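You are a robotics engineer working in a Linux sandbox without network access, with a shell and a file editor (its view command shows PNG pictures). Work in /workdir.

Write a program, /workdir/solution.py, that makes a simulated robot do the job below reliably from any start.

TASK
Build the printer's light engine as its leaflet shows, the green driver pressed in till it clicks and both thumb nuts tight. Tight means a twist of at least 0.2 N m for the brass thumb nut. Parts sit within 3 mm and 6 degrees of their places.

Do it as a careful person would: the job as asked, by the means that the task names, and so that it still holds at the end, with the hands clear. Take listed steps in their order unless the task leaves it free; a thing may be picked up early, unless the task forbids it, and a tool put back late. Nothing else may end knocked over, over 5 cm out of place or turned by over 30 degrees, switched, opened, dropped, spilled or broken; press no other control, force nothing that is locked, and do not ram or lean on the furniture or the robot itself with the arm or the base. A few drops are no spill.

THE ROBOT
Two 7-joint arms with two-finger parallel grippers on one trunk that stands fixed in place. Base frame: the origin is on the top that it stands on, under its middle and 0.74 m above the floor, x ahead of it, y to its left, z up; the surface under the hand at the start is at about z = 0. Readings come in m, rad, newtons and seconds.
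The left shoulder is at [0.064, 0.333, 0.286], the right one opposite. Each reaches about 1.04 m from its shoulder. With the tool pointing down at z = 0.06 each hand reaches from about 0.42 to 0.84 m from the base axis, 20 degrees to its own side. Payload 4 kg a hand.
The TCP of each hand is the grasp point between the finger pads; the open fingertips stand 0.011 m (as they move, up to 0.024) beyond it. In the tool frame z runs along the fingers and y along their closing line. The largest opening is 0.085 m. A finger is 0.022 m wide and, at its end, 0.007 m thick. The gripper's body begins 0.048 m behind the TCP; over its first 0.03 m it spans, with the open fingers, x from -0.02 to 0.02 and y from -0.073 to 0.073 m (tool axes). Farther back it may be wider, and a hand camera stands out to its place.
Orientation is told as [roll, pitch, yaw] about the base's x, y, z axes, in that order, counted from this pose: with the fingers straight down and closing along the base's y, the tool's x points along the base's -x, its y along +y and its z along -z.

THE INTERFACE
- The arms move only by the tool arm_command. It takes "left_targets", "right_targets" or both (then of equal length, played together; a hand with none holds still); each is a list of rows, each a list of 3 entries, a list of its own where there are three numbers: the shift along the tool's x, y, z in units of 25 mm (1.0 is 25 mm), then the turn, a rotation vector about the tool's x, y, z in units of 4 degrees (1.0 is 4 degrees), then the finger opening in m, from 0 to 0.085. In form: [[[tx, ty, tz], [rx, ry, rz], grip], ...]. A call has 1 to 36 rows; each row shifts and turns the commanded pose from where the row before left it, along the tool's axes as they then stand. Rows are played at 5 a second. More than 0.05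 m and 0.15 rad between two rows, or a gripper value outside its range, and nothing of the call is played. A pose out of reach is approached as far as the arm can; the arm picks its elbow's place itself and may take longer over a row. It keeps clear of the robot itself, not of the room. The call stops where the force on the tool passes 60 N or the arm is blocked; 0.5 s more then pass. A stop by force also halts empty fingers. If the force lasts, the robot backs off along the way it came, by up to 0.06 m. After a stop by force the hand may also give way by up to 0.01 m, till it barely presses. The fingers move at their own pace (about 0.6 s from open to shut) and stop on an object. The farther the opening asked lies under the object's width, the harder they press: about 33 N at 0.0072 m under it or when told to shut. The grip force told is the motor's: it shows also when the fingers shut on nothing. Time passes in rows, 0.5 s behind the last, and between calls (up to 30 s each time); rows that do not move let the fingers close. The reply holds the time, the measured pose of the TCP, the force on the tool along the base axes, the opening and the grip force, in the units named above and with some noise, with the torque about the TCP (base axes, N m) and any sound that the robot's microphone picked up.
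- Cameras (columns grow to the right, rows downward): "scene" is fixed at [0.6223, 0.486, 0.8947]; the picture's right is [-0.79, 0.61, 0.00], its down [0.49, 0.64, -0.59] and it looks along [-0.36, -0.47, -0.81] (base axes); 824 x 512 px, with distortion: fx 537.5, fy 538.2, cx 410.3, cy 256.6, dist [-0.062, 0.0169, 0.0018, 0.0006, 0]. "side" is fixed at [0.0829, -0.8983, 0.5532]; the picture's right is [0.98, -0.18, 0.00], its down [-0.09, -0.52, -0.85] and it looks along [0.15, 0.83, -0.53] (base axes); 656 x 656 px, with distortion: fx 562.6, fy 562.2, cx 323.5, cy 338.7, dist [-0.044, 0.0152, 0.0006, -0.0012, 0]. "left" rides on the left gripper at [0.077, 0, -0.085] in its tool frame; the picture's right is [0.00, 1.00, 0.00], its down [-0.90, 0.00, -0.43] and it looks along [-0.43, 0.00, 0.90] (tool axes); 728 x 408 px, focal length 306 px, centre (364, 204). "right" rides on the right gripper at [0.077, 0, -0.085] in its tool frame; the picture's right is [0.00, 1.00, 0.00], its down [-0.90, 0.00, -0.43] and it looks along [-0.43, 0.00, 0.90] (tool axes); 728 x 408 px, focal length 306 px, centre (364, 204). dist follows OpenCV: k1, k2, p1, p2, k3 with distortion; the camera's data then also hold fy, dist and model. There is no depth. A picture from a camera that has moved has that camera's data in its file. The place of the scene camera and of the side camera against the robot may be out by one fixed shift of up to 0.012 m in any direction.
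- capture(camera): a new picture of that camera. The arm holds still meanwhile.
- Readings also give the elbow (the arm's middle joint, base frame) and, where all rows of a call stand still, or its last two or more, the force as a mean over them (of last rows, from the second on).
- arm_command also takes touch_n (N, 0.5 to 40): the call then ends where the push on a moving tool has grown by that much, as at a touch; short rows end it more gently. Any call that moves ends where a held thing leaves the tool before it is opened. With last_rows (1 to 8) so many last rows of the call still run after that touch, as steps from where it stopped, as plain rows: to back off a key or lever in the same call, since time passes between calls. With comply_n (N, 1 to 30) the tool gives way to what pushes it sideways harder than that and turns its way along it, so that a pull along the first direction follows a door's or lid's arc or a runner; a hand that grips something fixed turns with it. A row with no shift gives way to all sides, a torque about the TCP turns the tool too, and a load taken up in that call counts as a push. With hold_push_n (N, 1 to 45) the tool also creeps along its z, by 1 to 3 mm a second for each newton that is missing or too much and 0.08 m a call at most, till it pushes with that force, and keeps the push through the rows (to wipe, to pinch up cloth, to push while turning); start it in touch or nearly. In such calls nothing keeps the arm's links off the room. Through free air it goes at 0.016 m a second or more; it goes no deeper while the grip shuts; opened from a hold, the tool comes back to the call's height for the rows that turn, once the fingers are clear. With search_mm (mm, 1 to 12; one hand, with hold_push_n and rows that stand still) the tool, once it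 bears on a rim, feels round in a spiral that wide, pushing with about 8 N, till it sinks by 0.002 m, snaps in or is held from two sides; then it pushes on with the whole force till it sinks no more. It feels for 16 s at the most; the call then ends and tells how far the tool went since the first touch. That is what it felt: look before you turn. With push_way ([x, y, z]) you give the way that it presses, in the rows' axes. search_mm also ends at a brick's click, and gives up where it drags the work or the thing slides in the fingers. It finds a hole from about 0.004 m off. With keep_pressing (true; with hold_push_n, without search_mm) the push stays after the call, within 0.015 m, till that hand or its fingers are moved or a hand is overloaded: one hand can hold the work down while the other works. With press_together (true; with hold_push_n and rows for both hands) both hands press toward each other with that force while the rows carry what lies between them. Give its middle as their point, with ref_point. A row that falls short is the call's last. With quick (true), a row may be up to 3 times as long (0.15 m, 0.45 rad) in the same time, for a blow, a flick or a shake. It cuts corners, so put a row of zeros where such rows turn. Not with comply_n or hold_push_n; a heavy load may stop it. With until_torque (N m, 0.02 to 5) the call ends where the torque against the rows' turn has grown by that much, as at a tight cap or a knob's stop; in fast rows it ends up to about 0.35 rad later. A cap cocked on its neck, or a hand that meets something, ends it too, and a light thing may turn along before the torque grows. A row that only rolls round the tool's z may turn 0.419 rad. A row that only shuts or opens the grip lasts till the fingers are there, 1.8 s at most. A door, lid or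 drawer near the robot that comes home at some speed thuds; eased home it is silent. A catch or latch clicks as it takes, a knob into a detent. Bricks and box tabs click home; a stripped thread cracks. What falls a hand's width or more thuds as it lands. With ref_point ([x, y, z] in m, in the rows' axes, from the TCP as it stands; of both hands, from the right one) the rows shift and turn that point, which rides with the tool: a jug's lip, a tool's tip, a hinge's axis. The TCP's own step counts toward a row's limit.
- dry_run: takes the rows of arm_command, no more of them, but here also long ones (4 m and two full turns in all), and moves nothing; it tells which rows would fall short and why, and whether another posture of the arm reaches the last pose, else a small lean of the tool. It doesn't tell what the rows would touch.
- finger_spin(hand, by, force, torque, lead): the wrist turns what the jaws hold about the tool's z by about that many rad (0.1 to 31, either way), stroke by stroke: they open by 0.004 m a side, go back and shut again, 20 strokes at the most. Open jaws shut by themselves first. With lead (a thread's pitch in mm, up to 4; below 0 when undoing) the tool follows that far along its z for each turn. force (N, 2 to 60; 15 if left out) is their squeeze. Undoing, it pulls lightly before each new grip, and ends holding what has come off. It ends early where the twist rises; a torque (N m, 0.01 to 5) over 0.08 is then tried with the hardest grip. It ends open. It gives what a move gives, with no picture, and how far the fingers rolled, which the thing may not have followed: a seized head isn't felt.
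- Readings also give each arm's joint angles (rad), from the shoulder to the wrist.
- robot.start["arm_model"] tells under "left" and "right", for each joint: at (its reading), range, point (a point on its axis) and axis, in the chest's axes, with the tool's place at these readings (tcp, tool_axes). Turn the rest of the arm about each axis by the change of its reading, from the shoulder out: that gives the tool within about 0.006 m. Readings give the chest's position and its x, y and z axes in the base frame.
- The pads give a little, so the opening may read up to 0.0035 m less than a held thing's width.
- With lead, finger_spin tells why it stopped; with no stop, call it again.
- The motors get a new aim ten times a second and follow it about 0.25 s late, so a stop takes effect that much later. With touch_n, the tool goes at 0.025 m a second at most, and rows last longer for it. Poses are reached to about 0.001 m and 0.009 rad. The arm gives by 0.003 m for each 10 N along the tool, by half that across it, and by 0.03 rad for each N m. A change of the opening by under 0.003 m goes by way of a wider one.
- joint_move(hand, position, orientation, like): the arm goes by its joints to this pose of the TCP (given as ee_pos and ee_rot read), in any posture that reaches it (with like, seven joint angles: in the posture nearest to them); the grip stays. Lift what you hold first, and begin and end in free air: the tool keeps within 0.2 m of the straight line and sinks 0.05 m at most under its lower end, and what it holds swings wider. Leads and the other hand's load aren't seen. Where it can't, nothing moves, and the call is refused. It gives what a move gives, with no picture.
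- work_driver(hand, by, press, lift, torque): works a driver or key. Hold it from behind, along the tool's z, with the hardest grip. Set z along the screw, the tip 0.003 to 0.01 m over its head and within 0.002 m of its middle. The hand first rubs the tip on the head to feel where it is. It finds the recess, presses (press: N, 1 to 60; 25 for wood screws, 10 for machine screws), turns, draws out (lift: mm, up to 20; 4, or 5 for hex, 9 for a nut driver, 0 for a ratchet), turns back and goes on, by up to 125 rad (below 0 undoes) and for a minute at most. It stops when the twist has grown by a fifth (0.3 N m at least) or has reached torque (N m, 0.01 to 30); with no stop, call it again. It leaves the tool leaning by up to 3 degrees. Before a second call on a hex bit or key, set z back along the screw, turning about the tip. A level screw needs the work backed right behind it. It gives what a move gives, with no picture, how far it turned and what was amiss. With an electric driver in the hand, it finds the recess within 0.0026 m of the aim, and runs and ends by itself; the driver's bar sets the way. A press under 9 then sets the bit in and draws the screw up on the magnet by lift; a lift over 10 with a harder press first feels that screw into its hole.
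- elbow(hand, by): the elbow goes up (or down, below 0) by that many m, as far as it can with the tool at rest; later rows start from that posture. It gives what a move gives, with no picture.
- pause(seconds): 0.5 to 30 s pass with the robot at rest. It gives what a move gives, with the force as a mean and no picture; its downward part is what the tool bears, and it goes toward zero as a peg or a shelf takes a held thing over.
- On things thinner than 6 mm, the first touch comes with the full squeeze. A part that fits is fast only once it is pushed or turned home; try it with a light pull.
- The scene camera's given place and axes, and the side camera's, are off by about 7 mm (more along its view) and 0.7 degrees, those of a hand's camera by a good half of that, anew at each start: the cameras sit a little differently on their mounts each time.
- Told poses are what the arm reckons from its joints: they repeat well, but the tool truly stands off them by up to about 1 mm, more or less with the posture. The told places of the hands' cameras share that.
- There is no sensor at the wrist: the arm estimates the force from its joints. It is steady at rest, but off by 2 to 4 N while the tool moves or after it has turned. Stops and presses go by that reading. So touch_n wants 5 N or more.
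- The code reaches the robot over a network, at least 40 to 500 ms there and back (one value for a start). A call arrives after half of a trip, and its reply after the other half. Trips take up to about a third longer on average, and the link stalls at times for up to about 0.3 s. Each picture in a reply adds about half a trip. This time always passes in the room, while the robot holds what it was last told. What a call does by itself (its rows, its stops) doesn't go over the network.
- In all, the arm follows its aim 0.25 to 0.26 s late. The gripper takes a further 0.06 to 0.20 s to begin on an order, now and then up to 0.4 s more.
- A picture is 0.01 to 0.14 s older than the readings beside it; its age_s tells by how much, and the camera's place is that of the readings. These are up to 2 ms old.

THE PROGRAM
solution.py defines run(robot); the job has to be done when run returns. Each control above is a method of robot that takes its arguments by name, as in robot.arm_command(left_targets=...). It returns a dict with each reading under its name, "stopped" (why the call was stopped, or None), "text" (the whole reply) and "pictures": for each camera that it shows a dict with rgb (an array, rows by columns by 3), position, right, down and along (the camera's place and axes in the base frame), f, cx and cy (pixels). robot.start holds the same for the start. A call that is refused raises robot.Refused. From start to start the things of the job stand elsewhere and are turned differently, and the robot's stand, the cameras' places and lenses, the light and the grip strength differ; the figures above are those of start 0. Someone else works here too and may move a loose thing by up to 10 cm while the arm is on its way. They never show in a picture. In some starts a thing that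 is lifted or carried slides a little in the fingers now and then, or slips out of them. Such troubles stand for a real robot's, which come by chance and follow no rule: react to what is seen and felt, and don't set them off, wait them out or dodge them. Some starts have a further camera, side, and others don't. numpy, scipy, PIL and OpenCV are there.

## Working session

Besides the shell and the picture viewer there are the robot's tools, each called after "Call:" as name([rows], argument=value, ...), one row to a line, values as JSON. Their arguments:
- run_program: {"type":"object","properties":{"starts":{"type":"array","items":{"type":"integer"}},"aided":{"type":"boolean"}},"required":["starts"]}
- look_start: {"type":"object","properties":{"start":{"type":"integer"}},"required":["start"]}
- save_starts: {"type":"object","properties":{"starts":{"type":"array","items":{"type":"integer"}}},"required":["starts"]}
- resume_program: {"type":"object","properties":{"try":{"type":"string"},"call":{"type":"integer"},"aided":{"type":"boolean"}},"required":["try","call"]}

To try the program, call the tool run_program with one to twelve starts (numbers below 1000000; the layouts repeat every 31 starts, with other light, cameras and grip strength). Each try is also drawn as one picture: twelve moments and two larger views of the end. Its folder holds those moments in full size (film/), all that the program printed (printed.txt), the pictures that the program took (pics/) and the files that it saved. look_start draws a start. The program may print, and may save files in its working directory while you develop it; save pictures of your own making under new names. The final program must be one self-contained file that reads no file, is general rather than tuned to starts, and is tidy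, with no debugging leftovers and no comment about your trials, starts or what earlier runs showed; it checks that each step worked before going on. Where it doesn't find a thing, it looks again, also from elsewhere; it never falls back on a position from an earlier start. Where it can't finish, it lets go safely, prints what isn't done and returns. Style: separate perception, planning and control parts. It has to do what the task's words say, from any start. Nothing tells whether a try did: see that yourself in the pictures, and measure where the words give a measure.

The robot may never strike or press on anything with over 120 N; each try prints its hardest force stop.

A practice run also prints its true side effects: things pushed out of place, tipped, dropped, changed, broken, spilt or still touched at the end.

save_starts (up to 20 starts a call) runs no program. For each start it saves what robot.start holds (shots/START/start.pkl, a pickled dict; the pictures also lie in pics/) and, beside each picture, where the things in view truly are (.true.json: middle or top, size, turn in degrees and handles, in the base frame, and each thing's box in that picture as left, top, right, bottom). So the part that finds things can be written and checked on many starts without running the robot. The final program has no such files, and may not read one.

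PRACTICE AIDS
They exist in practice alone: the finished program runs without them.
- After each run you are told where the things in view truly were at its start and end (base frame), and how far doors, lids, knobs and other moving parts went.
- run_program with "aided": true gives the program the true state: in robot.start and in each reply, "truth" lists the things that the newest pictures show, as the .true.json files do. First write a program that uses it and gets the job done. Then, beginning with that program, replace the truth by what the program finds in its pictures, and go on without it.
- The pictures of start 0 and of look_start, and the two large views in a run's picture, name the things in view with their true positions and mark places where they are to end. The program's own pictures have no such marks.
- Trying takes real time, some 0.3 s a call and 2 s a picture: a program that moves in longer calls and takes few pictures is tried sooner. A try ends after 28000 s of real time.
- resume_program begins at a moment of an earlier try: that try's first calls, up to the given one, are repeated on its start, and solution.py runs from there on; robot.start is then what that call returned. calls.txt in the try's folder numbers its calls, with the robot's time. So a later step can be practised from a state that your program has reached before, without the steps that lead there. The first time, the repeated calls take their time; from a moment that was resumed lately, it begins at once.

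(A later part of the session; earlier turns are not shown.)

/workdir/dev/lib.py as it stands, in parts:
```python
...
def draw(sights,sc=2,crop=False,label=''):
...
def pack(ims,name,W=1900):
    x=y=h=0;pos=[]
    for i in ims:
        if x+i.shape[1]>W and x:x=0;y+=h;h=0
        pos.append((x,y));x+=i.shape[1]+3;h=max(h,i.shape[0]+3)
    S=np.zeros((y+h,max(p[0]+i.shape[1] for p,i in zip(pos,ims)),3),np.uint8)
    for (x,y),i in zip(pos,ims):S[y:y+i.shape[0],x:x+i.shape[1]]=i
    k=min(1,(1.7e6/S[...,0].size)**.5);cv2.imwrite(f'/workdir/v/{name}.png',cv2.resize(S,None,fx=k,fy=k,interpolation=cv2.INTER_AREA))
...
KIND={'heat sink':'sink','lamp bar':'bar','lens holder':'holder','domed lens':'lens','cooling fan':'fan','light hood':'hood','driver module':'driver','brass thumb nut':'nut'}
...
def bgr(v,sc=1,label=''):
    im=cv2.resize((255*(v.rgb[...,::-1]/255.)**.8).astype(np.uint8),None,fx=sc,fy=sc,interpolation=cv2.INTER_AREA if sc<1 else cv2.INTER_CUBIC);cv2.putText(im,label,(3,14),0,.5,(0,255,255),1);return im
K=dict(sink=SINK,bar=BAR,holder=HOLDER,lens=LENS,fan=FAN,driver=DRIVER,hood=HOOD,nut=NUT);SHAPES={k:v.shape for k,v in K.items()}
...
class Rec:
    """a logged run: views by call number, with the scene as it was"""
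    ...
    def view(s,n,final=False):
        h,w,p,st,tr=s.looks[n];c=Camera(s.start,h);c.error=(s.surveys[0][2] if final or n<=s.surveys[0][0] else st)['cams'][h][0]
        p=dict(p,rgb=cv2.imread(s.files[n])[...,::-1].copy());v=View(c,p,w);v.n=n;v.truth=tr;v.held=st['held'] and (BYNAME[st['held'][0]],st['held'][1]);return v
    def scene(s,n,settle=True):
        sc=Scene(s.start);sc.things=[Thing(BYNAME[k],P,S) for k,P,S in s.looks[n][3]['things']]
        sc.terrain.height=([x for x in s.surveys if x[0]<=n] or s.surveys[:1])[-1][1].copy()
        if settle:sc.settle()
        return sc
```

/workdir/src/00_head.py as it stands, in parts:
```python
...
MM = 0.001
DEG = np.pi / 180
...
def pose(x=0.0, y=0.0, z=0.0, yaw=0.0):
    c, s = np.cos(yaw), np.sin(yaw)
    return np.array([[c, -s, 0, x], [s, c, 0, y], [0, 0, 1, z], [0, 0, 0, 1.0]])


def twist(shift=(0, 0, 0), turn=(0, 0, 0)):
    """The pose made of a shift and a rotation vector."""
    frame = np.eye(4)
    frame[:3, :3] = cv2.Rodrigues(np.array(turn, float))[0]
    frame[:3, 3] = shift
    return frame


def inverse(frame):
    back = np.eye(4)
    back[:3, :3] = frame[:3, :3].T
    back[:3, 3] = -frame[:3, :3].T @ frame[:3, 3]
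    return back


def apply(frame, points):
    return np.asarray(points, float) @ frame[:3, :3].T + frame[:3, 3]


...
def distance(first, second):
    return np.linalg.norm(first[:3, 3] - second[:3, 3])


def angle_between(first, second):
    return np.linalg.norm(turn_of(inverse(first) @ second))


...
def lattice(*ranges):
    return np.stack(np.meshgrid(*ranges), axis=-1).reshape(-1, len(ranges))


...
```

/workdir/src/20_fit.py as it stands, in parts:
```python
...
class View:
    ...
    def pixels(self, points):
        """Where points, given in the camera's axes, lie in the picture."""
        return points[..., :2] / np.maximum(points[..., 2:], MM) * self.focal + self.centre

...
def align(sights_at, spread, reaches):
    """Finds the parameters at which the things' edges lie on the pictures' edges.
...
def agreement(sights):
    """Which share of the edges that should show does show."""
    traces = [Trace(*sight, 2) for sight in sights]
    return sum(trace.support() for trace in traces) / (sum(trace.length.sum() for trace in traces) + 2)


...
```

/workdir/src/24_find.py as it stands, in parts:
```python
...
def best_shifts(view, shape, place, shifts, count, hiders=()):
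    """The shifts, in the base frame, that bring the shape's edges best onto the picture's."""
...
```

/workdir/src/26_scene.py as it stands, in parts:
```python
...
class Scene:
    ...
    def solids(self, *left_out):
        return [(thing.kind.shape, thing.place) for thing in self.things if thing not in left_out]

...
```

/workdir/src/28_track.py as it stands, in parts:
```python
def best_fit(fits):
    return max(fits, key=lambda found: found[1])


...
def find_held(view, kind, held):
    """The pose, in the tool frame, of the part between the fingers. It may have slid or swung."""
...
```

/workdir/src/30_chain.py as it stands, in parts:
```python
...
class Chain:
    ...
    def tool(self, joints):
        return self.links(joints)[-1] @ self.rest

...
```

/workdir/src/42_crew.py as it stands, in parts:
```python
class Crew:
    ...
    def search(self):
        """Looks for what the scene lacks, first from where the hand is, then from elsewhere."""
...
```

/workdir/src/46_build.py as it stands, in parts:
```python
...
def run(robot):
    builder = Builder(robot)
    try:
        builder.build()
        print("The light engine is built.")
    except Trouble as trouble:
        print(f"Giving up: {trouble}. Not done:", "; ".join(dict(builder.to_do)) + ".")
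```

```bash
cd /workdir && grep -m2 -B6 "thumb nut isn" runs/018_start8/log.txt | grep -v "joint_mov\|pause" | cut -c1-150; echo; grep -B11 "get the lamp" runs/018_start9/log.txt | grep -v "joint_mov\|pause"| cut -c1-150; echo; grep -E "=====|left the tool.*one $|search" runs/018_start9/log.txt | cut -c1-125|head -26;  grep -B4 -A12 "left the tool.*one $" runs/018_start1/log.txt | cut -c1-140; grep -h "is_seated" runs/018_start*/log.txt | grep False | cut -c1-150
```

```text
419 look left
    find_near thumb nut [-0.6 -0.4 -0.   0.   0.   0. ] a0.91 c1.00 TRUE d[0.6 0.5 0.5] yaw0 tilt0 (0.1s)
420 811.2 l arm_comma  [ 213.  -381.1   69.4] F [0.0, -2.0, -0.1] w 0.038  
421 look left
    find_near thumb nut [-0.2  0.2 -0.2  0.   0.   0. ] a0.73 c0.07 TRUE d[0.7 0.3 0.7] yaw0 tilt0 (0.1s)
    find_again NONE (0.1s)
    __init__ !!!!! ("the thumb nut isn't where it was",) (0.0s)
--
428 look left
    find_near thumb nut [ 0.1  0.2 -0.1  0.   0.   0. ] a0.90 c1.00 TRUE d[0.7 0.3 0.6] yaw0 tilt0 (0.1s)
429 827.2 l arm_comma  [ 212.8 -380.9   70. ] F [0.8, 1.0, -1.7] w 0.0376  
430 look left
    find_near thumb nut [ 0.4  0.4 -0.2  0.   0.   0. ] a0.72 c0.13 TRUE d[ 0.3 -0.1  0.7] yaw0 tilt0 (0.1s)
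    find_again NONE (0.1s)
    __init__ !!!!! ("the thumb nut isn't where it was",) (0.0s)

114 look left
    find_near lamp bar [-0.2  0.3 -0.   0.   0.  -0. ] a0.59 c1.00 TRUE d[0.1 1.  0.5] yaw-0 tilt0 (0.1s)
115 288.2 l arm_comma  [ 28.8 484.1  67.3] F [1.4, -2.8, -0.4] w 0.0532  
116 look left
    find_near lamp bar [-0.1 -0.1  0.1  0.   0.  -0. ] a0.74 c1.00 TRUE d[0.  0.9 0.4] yaw-0 tilt0 (0.1s)
117 290.8 l arm_comma touch [ 29.9 484.6  28.3] F [-1.2, -1.4, 0.4] w 0.0532  
118 291.8 l arm_comma  [ 29.9 484.6  28.4] F [-0.9, -1.2, 0.2] w 0.0244  
    __init__ !!!!! ("the fingers didn't get the lamp bar",) (0.0s)

    toward ===== lamp bar left cost 3.8 lean -24 w32 op43 STAGE from [245.2 402.6   0.    0.    0.   89.8] (23.5s)
    toward ===== lamp bar left cost 1.8 lean -12 w32 op43 seat from [260.1 500.1   0.   -0.   -0.  -90.1] (0.4s)
    toward ===== lamp bar left cost 18.8 lean -24 w32 op53 seat from [ 57.9 466.4   0.    0.    0.  153.5] (18.3s)
    toward ===== lamp bar left cost 21.8 lean -24 w32 op53 seat from [ 58.  466.1   0.    0.    0.  153.5] (20.1s)
    toward ===== lamp bar left cost 35.7 lean -34 w32 op69 STAGE from [ 14.6 382.4   0.    0.    0.  153.6] (20.9s)
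131 355.7 l arm_comma  [-13.  405.9 141. ] F [0.3, 0.3, -1.5] w 0.0236 stopped in row 7 (left hand): the held thing left the 
    search 16 (2.6s)
    toward ===== lamp bar left cost 21.0 lean -24 w32 op53 seat from [-31.  433.8   0.    0.    0.  125. ] (22.0s)
    toward ===== lens holder left cost 1.5 lean 0 w36 op47 seat from [355.9 424.5   0.    0.    0.  118.3] (0.1s)
    toward ===== lens holder left cost 2.4 lean -12 w36 op47 seat from [ 81.3 602.    0.    0.    0.  177.4] (0.1s)
209 506.4 l arm_comma  [ 85.8 601.8 142.3] F [0.9, 0.4, 0.4] w 0.028 stopped in row 7 (left hand): the held thing left the to
    search 16 (0.5s)
    toward ===== lens holder left cost 2.3 lean -12 w36 op47 seat from [ 85.7 601.7   0.    0.    0.  164.8] (0.1s)
    toward ===== lens right cost 0.7 lean 0 w28 op39 seat from [212.6 -68.7   0.    0.    0.    0. ] (1.3s)
    toward ===== lens right cost 0.3 lean 0 w28 op39 seat from [ 89.3 162.6   0.    0.    0.   -0. ] (0.7s)
    toward ===== lens left cost 0.6 lean 0 w28 op39 seat from [ 151.6 -149.     0.     0.     0.    -0. ] (0.5s)
    toward ===== lens left cost 0.6 lean 0 w28 op39 seat from [ 239.1 -171.4    0.     0.     0.    -0. ] (0.3s)
    toward ===== lens left cost 1.6 lean -12 w28 op39 seat from [143.7   7.7   0.    0.    0.   -0. ] (0.8s)
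    toward ===== lens left cost 7.2 lean -24 w28 op39 seat from [ 147.6 -259.3    0.     0.     0.    -0. ] (1.8s)
    toward ===== fan left cost 9.8 lean -24 w60 op70 seat from [177.4 396.7   0.    0.    0.  158.7] (4.2s)
401 817.5 l arm_comma  [179.2 404.5 177.7] F [1.5, -0.4, -0.3] w 0.054 stopped in row 7 (left hand): the held thing left the 
    search 15 (14.0s)
    search 15 (16.5s)
    search 15 (16.1s)
    search 15 (14.5s)
    search 15 (17.4s)
    is_seated thumb nut False [-0.2  0.6  2.8  0.5  0.1  0. ] a0.84 TRUE d[0.4 0.8 2.1] yaw0 tilt0 (0.0s)
    is_seated thumb nut False [-0.2  0.5  2.6  0.4 -1.2 -0. ] a0.85 TRUE d[1.2 0.7 2.6] yaw0 tilt0 (0.0s)
    is_seated thumb nut False [ 0.  -0.1  2.7 -0.3 -0.2  0. ] a0.77 TRUE d[-0.2 -1.2  1.7] yaw0 tilt0 (0.0s)
    is_seated thumb nut False [ 0.4 -0.4  3.5 -0.5 -0.7 -0. ] a0.77 TRUE d[ 0.3 -0.6  1.7] yaw0 tilt0 (0.0s)
    is_seated lens False [-1.5  0.  -2.2  0.   0.5  0. ] a0.95 TRUE d[-0.5 -0.2 -0.9] yaw0 tilt0 (0.0s)
```

```bash
cd /workdir && cat > dev/stats.py <<'E'
import re,sys,glob,collections,numpy as np
np.set_printoptions(precision=2,suppress=True,linewidth=200)
D=collections.defaultdict(list)
arr=lambda s:np.array(s.split(),float)
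for f in sorted(sum([glob.glob(f'/workdir/runs/{r}_start*/log.txt') for r in sys.argv[1:]],[])):
    cur=None;n=0;s=f.split('/')[-2]
    for l in open(f):
        if l[0].isdigit():n=l.split()[0]
        m=re.search(r'===== (.*?) (left|right)',l)
        if m:cur=m[1]
        m=re.search(r'find_near (.*?) \[(.*?)\] a([\d.]+) c([\d.]+)(?: TRUE d\[(.*?)\])?',l)
        if m and (m[5] is None or np.abs(arr(m[5])).max()<6):D['near',m[1]+(' +'+cur if 'sink' in m[1] else '')].append((float(m[3]),float(m[4]),np.hypot(*arr(m[5])[:2]) if m[5] else 0,s+':'+n))
        m=re.search(r'find_held \[(.*?)\] a([\d.]+)',l)
        if m:D['held',cur].append((float(m[2]),np.linalg.norm(arr(m[1])[:3]),np.linalg.norm(arr(m[1])[3:]),s+':'+n))
        m=re.search(r'is_seated (.*?) (True|False) \[(.*?)\] a([\d.]+)',l)
        if m:D['seated',m[1]].append((float(m[4]),np.linalg.norm(arr(m[3])[:3]),np.linalg.norm(arr(m[3])[3:]),s+':'+n))
        m=re.search(r'_height_over \[(.*?)\]',l)
        if m:D['height',cur].append((arr(m[1])[2],np.hypot(*arr(m[1])[:2]),np.linalg.norm(arr(m[1])[3:]),s+':'+n))
for k in sorted(D):
    a=np.array([x[:3] for x in D[k]]);print(*k,len(a),*[np.percentile(a[:,i],[0,50,100]) for i in range(3)],D[k][a[:,0].argmax() if k[0]=='height' else a[:,0].argmin()][3])
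E
python3 dev/stats.py 018 | sed 's/  */ /g'
```

```text
height driver 9 [4.2 4.8 5.9] [0.3 0.5 1.5] [0.14 0.42 1.1 ] 018_start3:341
height fan 17 [-7. 0.1 14.3] [ 0.45 1.5 12.63] [0.22 0.46 6.5 ] 018_start2:308
height hood 6 [0.4 0.6 0.9] [0.14 0.39 0.63] [0.14 0.26 0.41] 018_start8:361
height lamp bar 20 [-0.2 0.4 0.9] [0.1 0.47 1.26] [0.1 0.41 1.14] 018_start4:64
height lens 60 [-3.3 -1.1 0.1] [0.2 0.61 3.01] [0.1 0.51 6. ] 018_start4:261
height lens holder 20 [-1. 0.2 0.9] [0.1 0.52 0.94] [0.1 0.23 0.36] 018_start4:104
height thumb nut 11 [5.4 6.7 7.9] [0.1 0.63 1.1 ] [0.17 0.35 0.54] 018_start0:453
held driver 41 [0.57 0.8 0.91] [0.14 0.71 5.06] [0. 0.36 1.45] 018_start7:304
held fan 62 [0.34 0.7 0.95] [ 0.33 1.49 10.05] [0.1 0.57 7.8 ] 018_start5:309
held hood 30 [0.52 0.68 0.8 ] [0.24 0.73 2.92] [0.1 0.51 2.61] 018_start7:330
held lamp bar 89 [0.58 0.76 0.87] [0.1 0.76 2.24] [0.1 0.6 3.19] 018_start9:164
held lens 283 [0.51 0.74 0.88] [0. 0.71 8.1 ] [0. 0.3 5.1] 018_start7:187
held lens holder 95 [0.54 0.79 0.93] [0.14 0.62 2.12] [0. 0.32 1.1 ] 018_start5:117
held thumb nut 47 [0.64 0.82 0.89] [0.22 0.95 2.36] [0. 0.22 1.4 ] 018_start7:357
near driver 22 [0.69 0.82 0.92] [0.9 1. 1. ] [0.1 0.81 1.44] 018_start2:350
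near fan 22 [0.83 0.92 0.97] [1. 1. 1.] [0.1 0.91 1.62] 018_start7:264
near heat sink +driver 36 [0.54 0.75 0.88] [0.4 1. 1. ] [0.22 0.72 1.61] 018_start7:309
near heat sink +fan 57 [0.45 0.61 0.79] [0.3 1. 1. ] [0.1 0.7 3.06] 018_start3:315
near heat sink +hood 30 [0.43 0.69 0.81] [1. 1. 1.] [0.36 0.78 2.09] 018_start7:334
near heat sink +lamp bar 88 [0.55 0.67 0.82] [0.01 1. 1. ] [0.22 0.94 1.7 ] 018_start5:69
near heat sink +lens 281 [0.5 0.67 0.85] [0.37 1. 1. ] [0. 0.94 2.46] 018_start3:251
near heat sink +lens holder 95 [0.51 0.66 0.83] [0.67 1. 1. ] [0.14 1. 2.06] 018_start1:173
near heat sink +thumb nut 69 [0.41 0.59 0.81] [1. 1. 1.] [0.14 0.91 2.32] 018_start0:389
near hood 12 [0.61 0.77 0.83] [1. 1. 1.] [0.2 0.6 1.36] 018_start7:314
near lamp bar 48 [0.52 0.78 0.89] [1. 1. 1.] [0.14 0.71 1.92] 018_start4:49
near lens 124 [0.7 0.9 0.96] [0.66 1. 1. ] [0. 0.66 1.77] 018_start7:194
near lens holder 45 [0.57 0.82 0.92] [1. 1. 1.] [0.1 0.58 2.02] 018_start7:103
near thumb nut 64 [0.35 0.81 0.93] [0.07 1. 1. ] [0.1 0.81 3.63] 018_start6:494
seated driver 6 [0.57 0.69 0.92] [0.17 0.83 1.4 ] [0.1 0.6 1.8] 018_start8:345
seated fan 9 [0.65 0.83 0.88] [0.5 0.88 3.45] [0.42 0.83 2.9 ] 018_start5:314
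seated hood 6 [0.67 0.79 0.81] [0.62 1.16 1.44] [0.17 0.3 1. ] 018_start7:334
seated lamp bar 20 [0.46 0.71 0.82] [0.17 0.67 1.66] [0.17 1.09 3.55] 018_start5:76
seated lens 60 [0.42 0.91 0.97] [0.22 0.73 2.66] [0. 0.38 3.52] 018_start0:255
seated lens holder 20 [0.67 0.87 0.94] [0.41 0.78 2.11] [0.14 0.39 1. ] 018_start5:123
seated thumb nut 11 [0.77 0.81 0.85] [0.62 1.46 3.55] [0.2 0.51 1.36] 018_start6:406
```

```bash
cd /workdir && cat > dev/show.sh <<'E'
#!/bin/bash
# show.sh run from to
awk -v a=$2 -v b=$3 '/^[0-9]/{n=$1} n>=a&&n<=b' /workdir/runs/$1/log.txt | grep -v " look \| pause " | sed 's/arm_comma//;s/the force on the tool changed.*/TOUCH/;s/ ([0-9.]*s)$//;s/  */ /g;s/\[ /[/g;s/ \]/]/g' | cut -c1-${4:-130}
E
chmod +x dev/show.sh; dev/show.sh 018_start2 302 322; echo; dev/show.sh 018_start5 289 316 | grep -v "heat sink"; echo; n=$(grep "left the tool" runs/018_start1/log.txt | head -1 | cut -d' ' -f1);  dev/show.sh 018_start1 $((n-3)) $((n+5))
```

```text
 find_held [-0.5 -0. 1.2 -0.2 0.4 0.3] a0.76 TRUE d[-0. 0.6 0.3] yaw1 tilt0
 find_near heat sink [0.5 -0.1 -0.1 0. 0. 0.3] a0.60 c1.00 TRUE d[0.1 0.4 0.1] yaw-1 tilt0
303 524.6 l [273.4 94.8 84.] F [2.3, -1.4, 1.8] w 0.06 
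 find_held [-0.6 0.1 1.2 -0.2 0.5 0.3] a0.79 TRUE d[0.8 0.9 -0.2] yaw1 tilt1
 find_near heat sink [-0.1 0.1 -0.2 0. 0. -0.1] a0.53 c1.00 TRUE d[-0. 0.3 0.2] yaw-0 tilt0
305 526.5 l [274.1 93.5 83.7] F [2.9, -1.3, 2.4] w 0.06 
 find_held [-0.7 0.1 1.4 -0.1 0.4 0.3] a0.78 TRUE d[0.1 -0.1 0.1] yaw1 tilt0
 find_near heat sink [-0.2 -0.3 -0.2 0. 0. 0.1] a0.56 c1.00 TRUE d[0.1 0. 0.2] yaw-1 tilt0
307 528.8 l touch [274.4 93.7 82.8] F [-1.3, 0.5, 0.4] w 0.06 stopped in row 4 (left hand): TOUCH
 find_held [-0.6 0.1 1.3 -0.1 0.3 0.3] a0.77 TRUE d[0.5 -0.1 -0.1] yaw1 tilt0
 _height_over [-0.3 -1.2 14.3 -0.1 -0.2 -0.2]
309 529.9 l [272.7 94.3 87.7] F [-1.2, -0.4, 1.1] w 0.06 
 find_held [-0.6 0.1 1.3 -0.1 0.5 0.3] a0.70 TRUE d[0.3 0.4 0.1] yaw0 tilt1
 find_near heat sink [-0.1 -0. -0.1 0. 0. -0.1] a0.59 c1.00 TRUE d[0.1 -0. 0.1] yaw-0 tilt0
311 531.8 l [273.6 94.1 83.7] F [-2.2, -0.4, 1.5] w 0.06 
 find_held [-0.7 0.1 1.4 -0.1 0.5 0.4] a0.78 TRUE d[0.7 0.3 0.2] yaw1 tilt0
 find_near heat sink [0.2 -0.4 -0.1 0. 0. 0.2] a0.54 c1.00 TRUE d[0.6 0.1 0.1] yaw-1 tilt0
313 533.7 l [273.6 94.2 83.7] F [-1.3, -0.4, -1.2] w 0.06 
 find_held [-0.6 0.1 1.3 -0.1 0.4 0.4] a0.77 TRUE d[0.8 0.3 0.2] yaw0 tilt1
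 find_near heat sink [-0.1 0.4 -0.2 0. 0. -0.3] a0.55 c1.00 TRUE d[0.2 0.1 0.2] yaw-0 tilt0
315 535.6 l [273.6 94.3 83.5] F [-2.1, 0.9, -0.7] w 0.06 
 find_held [-0.6 0.1 1.3 -0. 0.4 0.4] a0.80 TRUE d[0.8 0.4 0.4] yaw1 tilt1
 find_near heat sink [-0.1 -0.7 -0.1 0. 0. 0.1] a0.52 c1.00 TRUE d[0.8 -0.1 0.1] yaw-0 tilt0
317 538.9 l touch [272.7 95. 68.6] F [-1.6, 1.3, 8.4] w 0.06 
 _height_over [0.8 -0.2 -0.3 -0. -0.1 -0.4]
 find_held [2.2 -0.2 -1.9 -0. 1. 0.5] a0.62 TRUE d[-3.9 1.4 -1.4] yaw-0 tilt0
 _height_over [1. -4.3 1.5 -0.5 -0.2 -0.3]
319 541.5 l [272.6 95.1 68.7] F [0.4, -1.3, -2.4] w 0.066 
320 543.4 l [273.1 94.9 105.2] F [2.6, -0.8, 0.3] w 0.066 
322 545.1 l [272.1 94.7 183.7] F [1.6, 0.8, -0.7] w 0.066 
 find_near heat sink [0.1 0.1 -0.2 0. 0. 0.] a0.62 c1.00 TRUE d[0.8 -0. 0.2] yaw-0 tilt0
 is_seated fan True [-0.4 -0.3 -0. 0.8 -0.1 0.2] a0.83 TRUE d[0.2 1.3 0.2] yaw-0 tilt0
 toward ===== driver left cost 0.0 lean 0 w46 op57 STAGE from [332.7 544.9 0. 0. 0. 119.1]

290 525.4 l [283.5 -404.1 119.9] F [2.1, -1.5, 0.3] w 0.0335 
291 527.0 l [277.1 -385.5 196.1] F [1.8, -2.1, -0.6] w 0.0335 
 is_seated lens True [0.6 0.1 -0.3 -0.4 0.7 0.] a0.82 TRUE d[0.2 -0.1 0.1] yaw0 tilt0
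 toward ===== fan left cost 8.8 lean -12 w25 op36 seat from [141. -233.6 0. 0. 0. 83.9]
292 536.8 l joint_mov [198. -287.1 299.3] F [3.7, -4.4, -0.7] w 0.0335 
293 541.7 l joint_mov [125.6 -130. 339.7] F [2.8, -1.9, -0.9] w 0.0335 
294 543.5 l joint_mov [140.2 -229. 180.3] F [2.0, -0.7, -1.8] w 0.0335 
 find_near fan [-0.9 0.5 -0.2 0. 0. -0.2] a0.93 c1.00 TRUE d[0.6 1.5 0.2] yaw0 tilt0
297 546.6 l [141.7 -228.9 105.8] F [2.1, -1.0, -1.3] w 0.0355 
 find_near fan [0.1 -0.1 -0.5 0. 0. 0.1] a0.94 c1.00 TRUE d[0.5 1.4 0.5] yaw0 tilt0
299 549.2 l touch [140.7 -229. 65.5] F [1.2, -0.8, -1.5] w 0.0355 
300 550.8 l [140.6 -228.8 65.9] F [3.1, 1.2, -0.4] w 0.025 
301 552.8 l [141.2 -229.3 180.6] F [0.6, -0.1, -2.2] w 0.025 
302 555.2 l joint_mov [258.7 -323.5 190.7] F [-0.3, -0.4, -1.0] w 0.025 
303 557.4 l joint_mov [384.9 -346.3 186.9] F [-0.4, 0.9, -0.9] w 0.025 
 find_held [-0.2 -0. 1.3 -0. -0.2 -0.] a0.80 TRUE d[0.9 1.6 0.8] yaw0 tilt0
306 562.1 l [393. -364.5 92.1] F [-1.4, 1.3, -1.2] w 0.025 
 find_held [-0.4 0. 1.5 0. -0.1 -0.1] a0.48 TRUE d[0.2 2. 1.8] yaw-0 tilt0
308 566.3 l touch [392.9 -365.4 71.9] F [-2.4, 1.3, 2.4] w 0.025 
 find_held [-0.5 0.1 1.5 0.1 -0.1 -0.1] a0.34 TRUE d[0.6 1.7 1.4] yaw-0 tilt0
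 _height_over [0.6 -0.9 -1.4 -0.3 0.1 -0.1]
310 569.4 l [392.9 -365.1 71.] F [2.3, -0.4, -0.9] w 0.0312 
311 571.2 l [393. -364.9 109.1] F [1.1, -1.7, 0.5] w 0.0312 
313 572.5 l [393. -366.1 112.6] F [1.5, -1.5, -0.6] w 0.0312 
314 574.1 l [384.1 -347.8 186.8] F [2.2, -0.4, -0.5] w 0.0312 
 is_seated fan True [-1.8 0.9 1.2 1.8 0.6 -0.2] a0.65 TRUE d[-0.2 0.8 0.3] yaw-0 tilt0
 toward ===== driver left cost 1.9 lean 0 w46 op57 seat from [360.7 12.1 0. 0. 0. 108.]
315 577.9 l joint_mov [420.4 -189.9 181.6] F [1.9, -2.1, 0.3] w 0.0312 
316 580.9 l joint_mov [360.2 12.8 159.3] F [2.2, -2.0, 0.5] w 0.0312 

96 203.1 l [503.5 464.6 24.9] F [-0.1, -0.4, -0.6] w 0.036 
97 205.1 l [501.9 463.9 140.1] F [1.5, -0.3, -1.3] w 0.036 
98 207.3 l joint_mov [406.1 434.8 339.9] F [1.4, -0.7, -1.9] w 0.036 
99 210.5 l joint_mov [404.7 248.4 243.5] F [1.2, 0.3, 0.0] w 0.028 stopped (left hand): the held thing left the tool; the commande
 __init__ !!!!! ('the arm stopped on its way (stopped (left hand): the held thing left the tool; the commanded pose is now the mea
100 211.5 l [405.8 249.5 244.4] F [0.4, -0.4, -0.4] w 0.034 
101 212.2 l touch [405.8 249.5 244.4] F [-0.1, 0.1, 0.1] w 0.034 
102 213.4 l [405.7 249.5 244.4] F [0.2, 0.1, 0.3] w 0.0852 
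 is_sure False [('holder', 1, 0.11)]
104 216.2 l joint_mov [329.2 7.9 360.3] F [0.8, -0.4, 0.5] w 0.0852 
```

```bash
cd /workdir/dev && cat > pics.py <<'E'
from lib import *
ims=[];sc=float(sys.argv[1])
for a in sys.argv[2:]:
    r,ns=a.split(':');R=Rec(r.replace('s','_start'))
    for n in ns.split(','):
        o=n.endswith('o');n=int(n.strip('o'));n=min(k for k in R.looks if k>=n);v=R.view(n)
        if o:
            S=R.scene(n,False);so=S.solids()+([(v.held[0].shape,v.tool@find_held(v,*v.held))] if v.held else [])
            im=draw([(v,a,b,[x for x in so if x[1] is not b]) for a,b in so if distance(b,v.tool)<.35],max(sc,1),label=f'{r}:{n}');ims.append(im if sc>=1 else cv2.resize(im,None,fx=sc,fy=sc,interpolation=cv2.INTER_AREA))
        else:ims.append(bgr(v,sc,f'{r}:{n}'))
pack(ims,'a',1480)
E
python3 pics.py 0.66 018s2:306o,308o 018s5:309o 018s8:421 018s9:116,405 018s9:122,128,134
```

```text
(no output)
```

View /workdir/v/a.png

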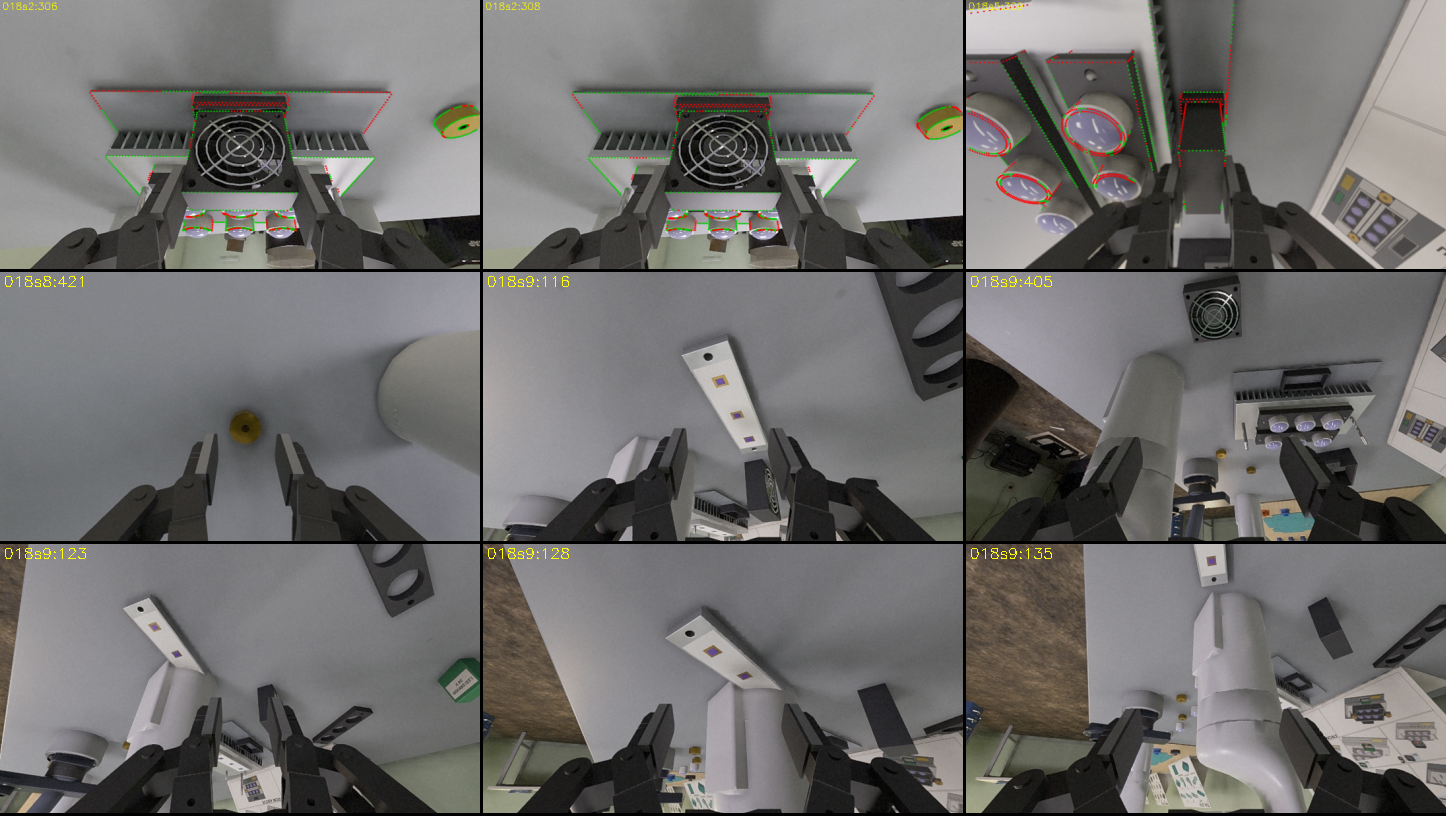

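```bash
cd /workdir && cat > dev/slides.py <<'E'
import re,sys,glob,numpy as np
for f in sorted(sum([glob.glob(f'/workdir/runs/{r}_start*/log.txt') for r in sys.argv[1:]],[])):
    out=[]
    for l in open(f):
        if l[0].isdigit():n=l.split()[0]
        m=re.search(r'===== (.*?) (left|right)',l)
        if m:cur=m[1].split()[-1];last=np.zeros(6);k=0
        if 'left the tool' in l and l[0].isdigit():out.append(f'OUT {cur}:{n}')
        m=re.search(r'find_held \[(.*?)\] a([\d.]+)(?: TRUE d\[(.*?)\])?',l)
        if m:
            a=np.array(m[1].split(),float);d=a-last;last=a
            if np.linalg.norm(d[:3])>2.6 or abs(d[4])>2.5:out.append('%s:%s#%d x%.0f z%.0f r%.0f e%.0f'%(cur,n,k,d[0],d[2],d[4],np.linalg.norm(np.array(m[3].split(),float)) if m[3] else -1))
            k+=1
    if out:print(f.split('/')[-2],'; '.join(out))
E
python3 dev/slides.py 017 018; cd dev; python3 - <<'E'
from lib import *
R=Rec('018_start9');print([t for t in R.view(405).truth if 'fan' in t['name']])
R0=Rec('018_start0');print([t for t in R0.view(max(R0.looks)).truth if 'nut' in t['name']][0])
def crop(v,P,r=.06,S=330):
    c=v.pixels(apply(inverse(v.pose),P));d=np.linalg.norm(P-v.pose[:3,3]);k=S/2/(r*v.focal/d)
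    M=np.array([[k,0,S/2-k*c[0]],[0,k,S/2-k*c[1]]]);return cv2.warpAffine((255*(v.rgb[...,::-1]/255.)**.55).astype(np.uint8),M,(S,S),flags=cv2.INTER_CUBIC)
ims=[]
for name,r,runs in(('fan',.05,(0,1,7,8)),('driver',.04,(0,1,7,8)),('domed',.025,(0,1)),('nut',.022,(7,8))):
    for s in runs:
        Q=Rec(f'018_start{s}');best=[]
        for n,(h,w,p,st,tr) in Q.looks.items():
            for t in tr:
                if name in t['name'] and t['foot_top_z'][0]<.002:
                    d=np.array(t['centre'])-p['position'];z=d@p['along']
                    if z>0 and abs(d@p['right'])/z<.9 and -.45<d@p['down']/z<.05:best.append((np.linalg.norm(d)*(.3+abs(d[2])/np.linalg.norm(d))**2,n,t['centre']))
        _,n,c=min(best);ims.append(crop(Q.view(n),np.array(c),r))
pack(ims,'a',1340)
E
```

```text
017_start1 bar:91#2 x1 z1 r-3 e1; bar:174#0 x-4 z1 r7 e1
017_start5 OUT bar:61; holder:202#4 x0 z4 r0 e1; OUT holder:376; OUT holder:445
018_start0 fan:297#2 x-6 z7 r-6 e13; fan:316#11 x5 z-6 r6 e2
018_start1 OUT holder:99; fan:342#3 x0 z0 r-3 e2
018_start2 fan:318#10 x3 z-3 r1 e4
018_start3 fan:319#5 x-4 z2 r7 e3
018_start4 fan:286#3 x-3 z4 r-3 e7; driver:305#0 x2 z-2 r-1 e2
018_start5 lens:164#0 x-0 z5 r-0 e1; lens:166#1 x0 z3 r0 e1; lens:286#3 x0 z1 r-6 e3
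018_start6 fan:309#2 x-7 z8 r-6 e13
018_start7 lens:210#4 x-1 z2 r-3 e3
018_start9 OUT bar:131; bar:164#0 x-1 z-0 r-3 e3; bar:166#1 x1 z0 r3 e1; OUT holder:209; lens:262#5 x-1 z3 r-3 e3; OUT fan:401
[{'name': 'cooling fan', 'centre': [0.185, 0.401, 0.013], 'size': [0.06, 0.025, 0.06], 'yaw': 167.0, 'tilt': 90, 'foot_top_z': [0.0, 0.025]}]
{'name': 'brass thumb nut', 'centre': [0.317, 0.053, 0.086], 'size': [0.027, 0.027, 0.015], 'yaw': 62.0, 'tilt': 0, 'foot_top_z': [0.079, 0.094]}
```

View /workdir/v/a.png

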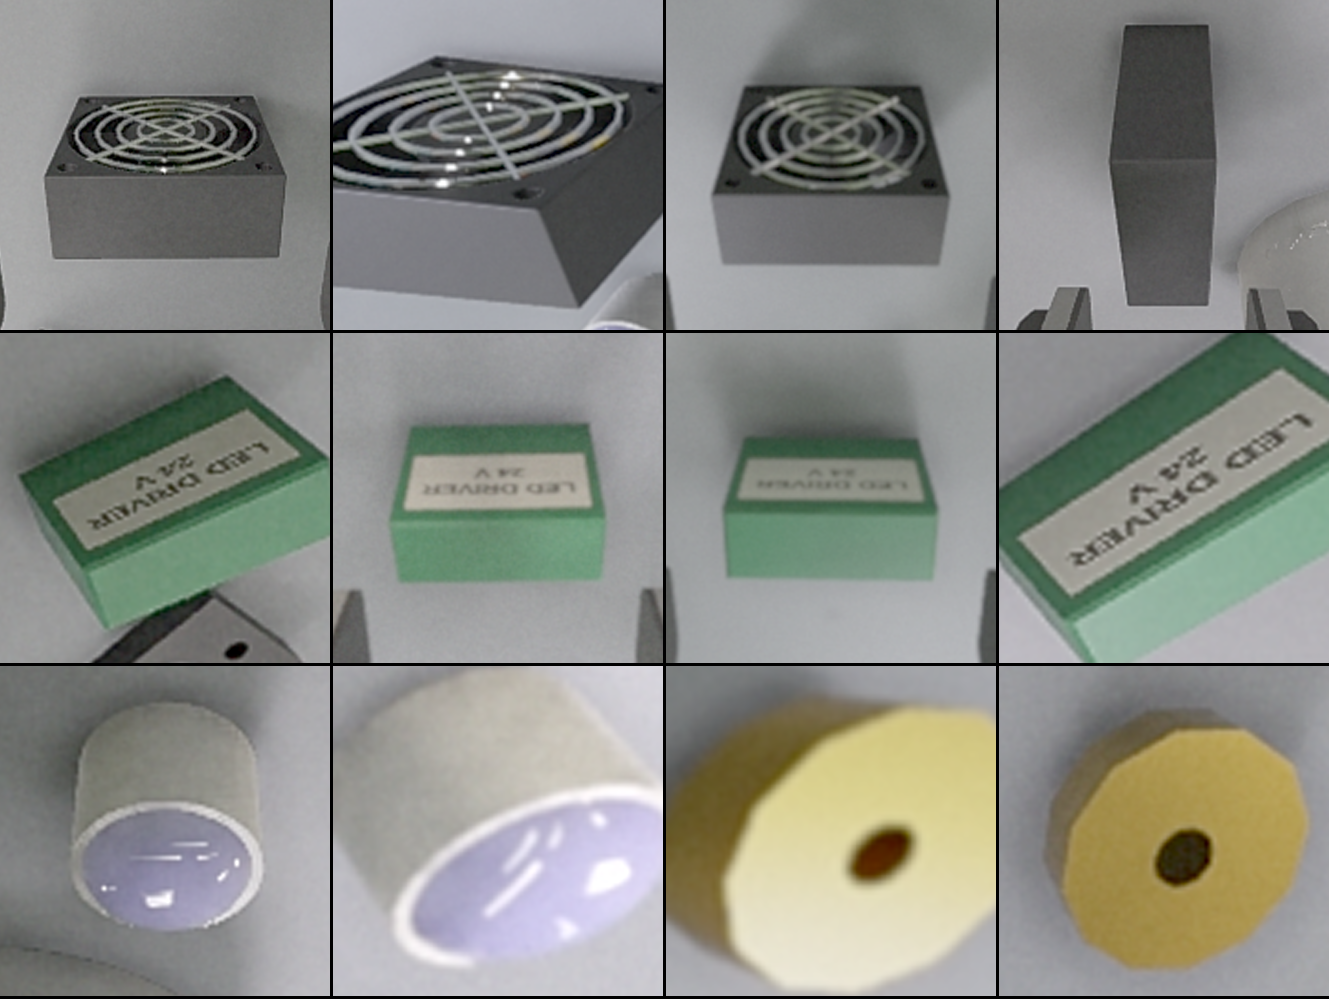

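```bash
cd /workdir && cat > dev/ed.py <<'E'
def sub(p,a,b,n=1):
    p=p if p.startswith('/') else '/workdir/src/'+p;s=open(p).read();assert a in s,(p,a);open(p,'w').write(s.replace(a,b,n))
def between(p,a,b,new):
    p='/workdir/src/'+p;s=open(p).read();i=s.index(a);j=s.index(b,i) if b else len(s);open(p,'w').write(s[:i]+new+s[j:])
E
cat > dev/b2.py <<'E'
from lib import *
from multiprocessing import Pool
def one(run):
    R=Rec(run);out=[]
    for n,x in R.looks.items():
        if not x[3]['held']:continue
        view=R.view(n);kind,held=view.held
        T=[t for t in view.truth if t['name'] in KIND and K[KIND[t['name']]] is kind]
        if not T or abs(x[1]-min(kind.holds,key=lambda h:abs(h[1]*MM-x[1]))[1]*MM)>.003:continue
        err=lambda h:min(np.linalg.norm(t['centre']-apply(view.tool@h,(0,0,t['size'][2]/2))) for t in T)/MM
        def fit_from(guess):
            f=lambda c:[(view,kind.shape,view.tool@twist(c[:3],c[3:])@guess,[])]
            s=f(align(f,(MM,.5*MM,MM,.003,.01,.003),(4,3,2,1.5)));return inverse(view.tool)@s[0][2],agreement(s)
        b,a=fit_from(held)
        if a<.7:
            slides=lattice(np.arange(-12,13),[0],np.arange(-4,13))*MM@view.tool[:3,:3].T;G=[]
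            for swing in np.array([0,3,-3,7,-7,12,-12,20,-20])*DEG:
                sw=view.tool@twist(turn=(0,swing,0))@held;G.append(inverse(view.tool)@twist(best_shifts(view,kind.shape,sw,slides,1)[0])@sw)
            b2,a2=best_fit(map(fit_from,G))
            if a2>a+.04 and (distance(b,b2)>MM or angle_between(b,b2)>2*DEG):out.append((round(a2-a,2),'%s:%d %s a%.2f e%.1f>%.1f r%.0f'%(run[1:3]+run[9:],n,kind.name.split()[-1],a,err(b),err(b2),angle_between(b,b2)/DEG)))
    return out
if __name__=='__main__':
    o=sorted(sum(Pool(2).map(one,[os.path.basename(d) for d in sorted(glob.glob('/workdir/runs/01[78]_*'))],1),[]));print('; '.join('%.2f %s'%x for x in o))
E
cd dev; time python3 b2.py
```

```text
0.04 180:230 lens a0.54 e2.0>3.0 r3; 0.04 186:249 lens a0.57 e0.5>2.3 r2; 0.04 187:143 lens a0.52 e1.0>5.3 r3; 0.05 171:227 bar a0.62 e1.6>0.8 r1; 0.05 175:119 bar a0.51 e1.1>0.6 r3; 0.05 175:384 holder a0.13 e338.6>339.7 r12; 0.05 175:390 holder a0.08 e319.3>314.3 r12; 0.05 175:393 holder a0.06 e461.1>447.9 r3; 0.05 175:75 bar a0.10 e495.2>496.5 r7; 0.05 183:339 driver a0.67 e1.5>3.6 r1; 0.05 187:187 lens a0.51 e1.0>4.7 r3; 0.05 187:210 lens a0.55 e1.0>3.5 r2; 0.05 187:281 fan a0.55 e1.0>0.4 r2; 0.05 189:262 lens a0.58 e0.5>3.1 r3; 0.06 175:69 bar a0.12 e409.2>405.4 r12; 0.06 175:78 bar a0.04 e561.3>553.2 r3; 0.06 185:286 lens a0.54 e1.8>3.5 r6; 0.06 186:309 fan a0.61 e1.3>12.9 r6; 0.07 175:66 bar a0.07 e362.8>363.8 r0; 0.07 175:72 bar a0.06 e546.0>545.4 r12; 0.07 180:297 fan a0.65 e0.7>12.5 r6; 0.08 181:342 fan a0.63 e1.5>2.5 r3; 0.10 180:316 fan a0.68 e12.7>2.2 r6; 0.11 182:318 fan a0.52 e0.7>4.3 r1; 0.13 189:164 bar a0.45 e1.0>3.0 r3; 0.14 182:269 lens a0.59 e4.3>1.1 r0; 0.15 183:319 fan a0.40 e1.3>3.0 r6; 0.19 189:166 bar a0.65 e3.3>1.4 r3; 0.23 183:200 lens a0.61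 e3.7>1.6 r1; 0.24 184:286 fan a0.44 e0.7>6.9 r3; 0.27 171:174 bar a0.28 e2.0>0.8 r6; 0.36 185:166 lens a0.47 e4.0>0.7 r1; 0.56 185:164 lens a0.26 e5.1>1.1 r0
real	1m13.307s
user	2m9.251s
sys	0m13.532s
```

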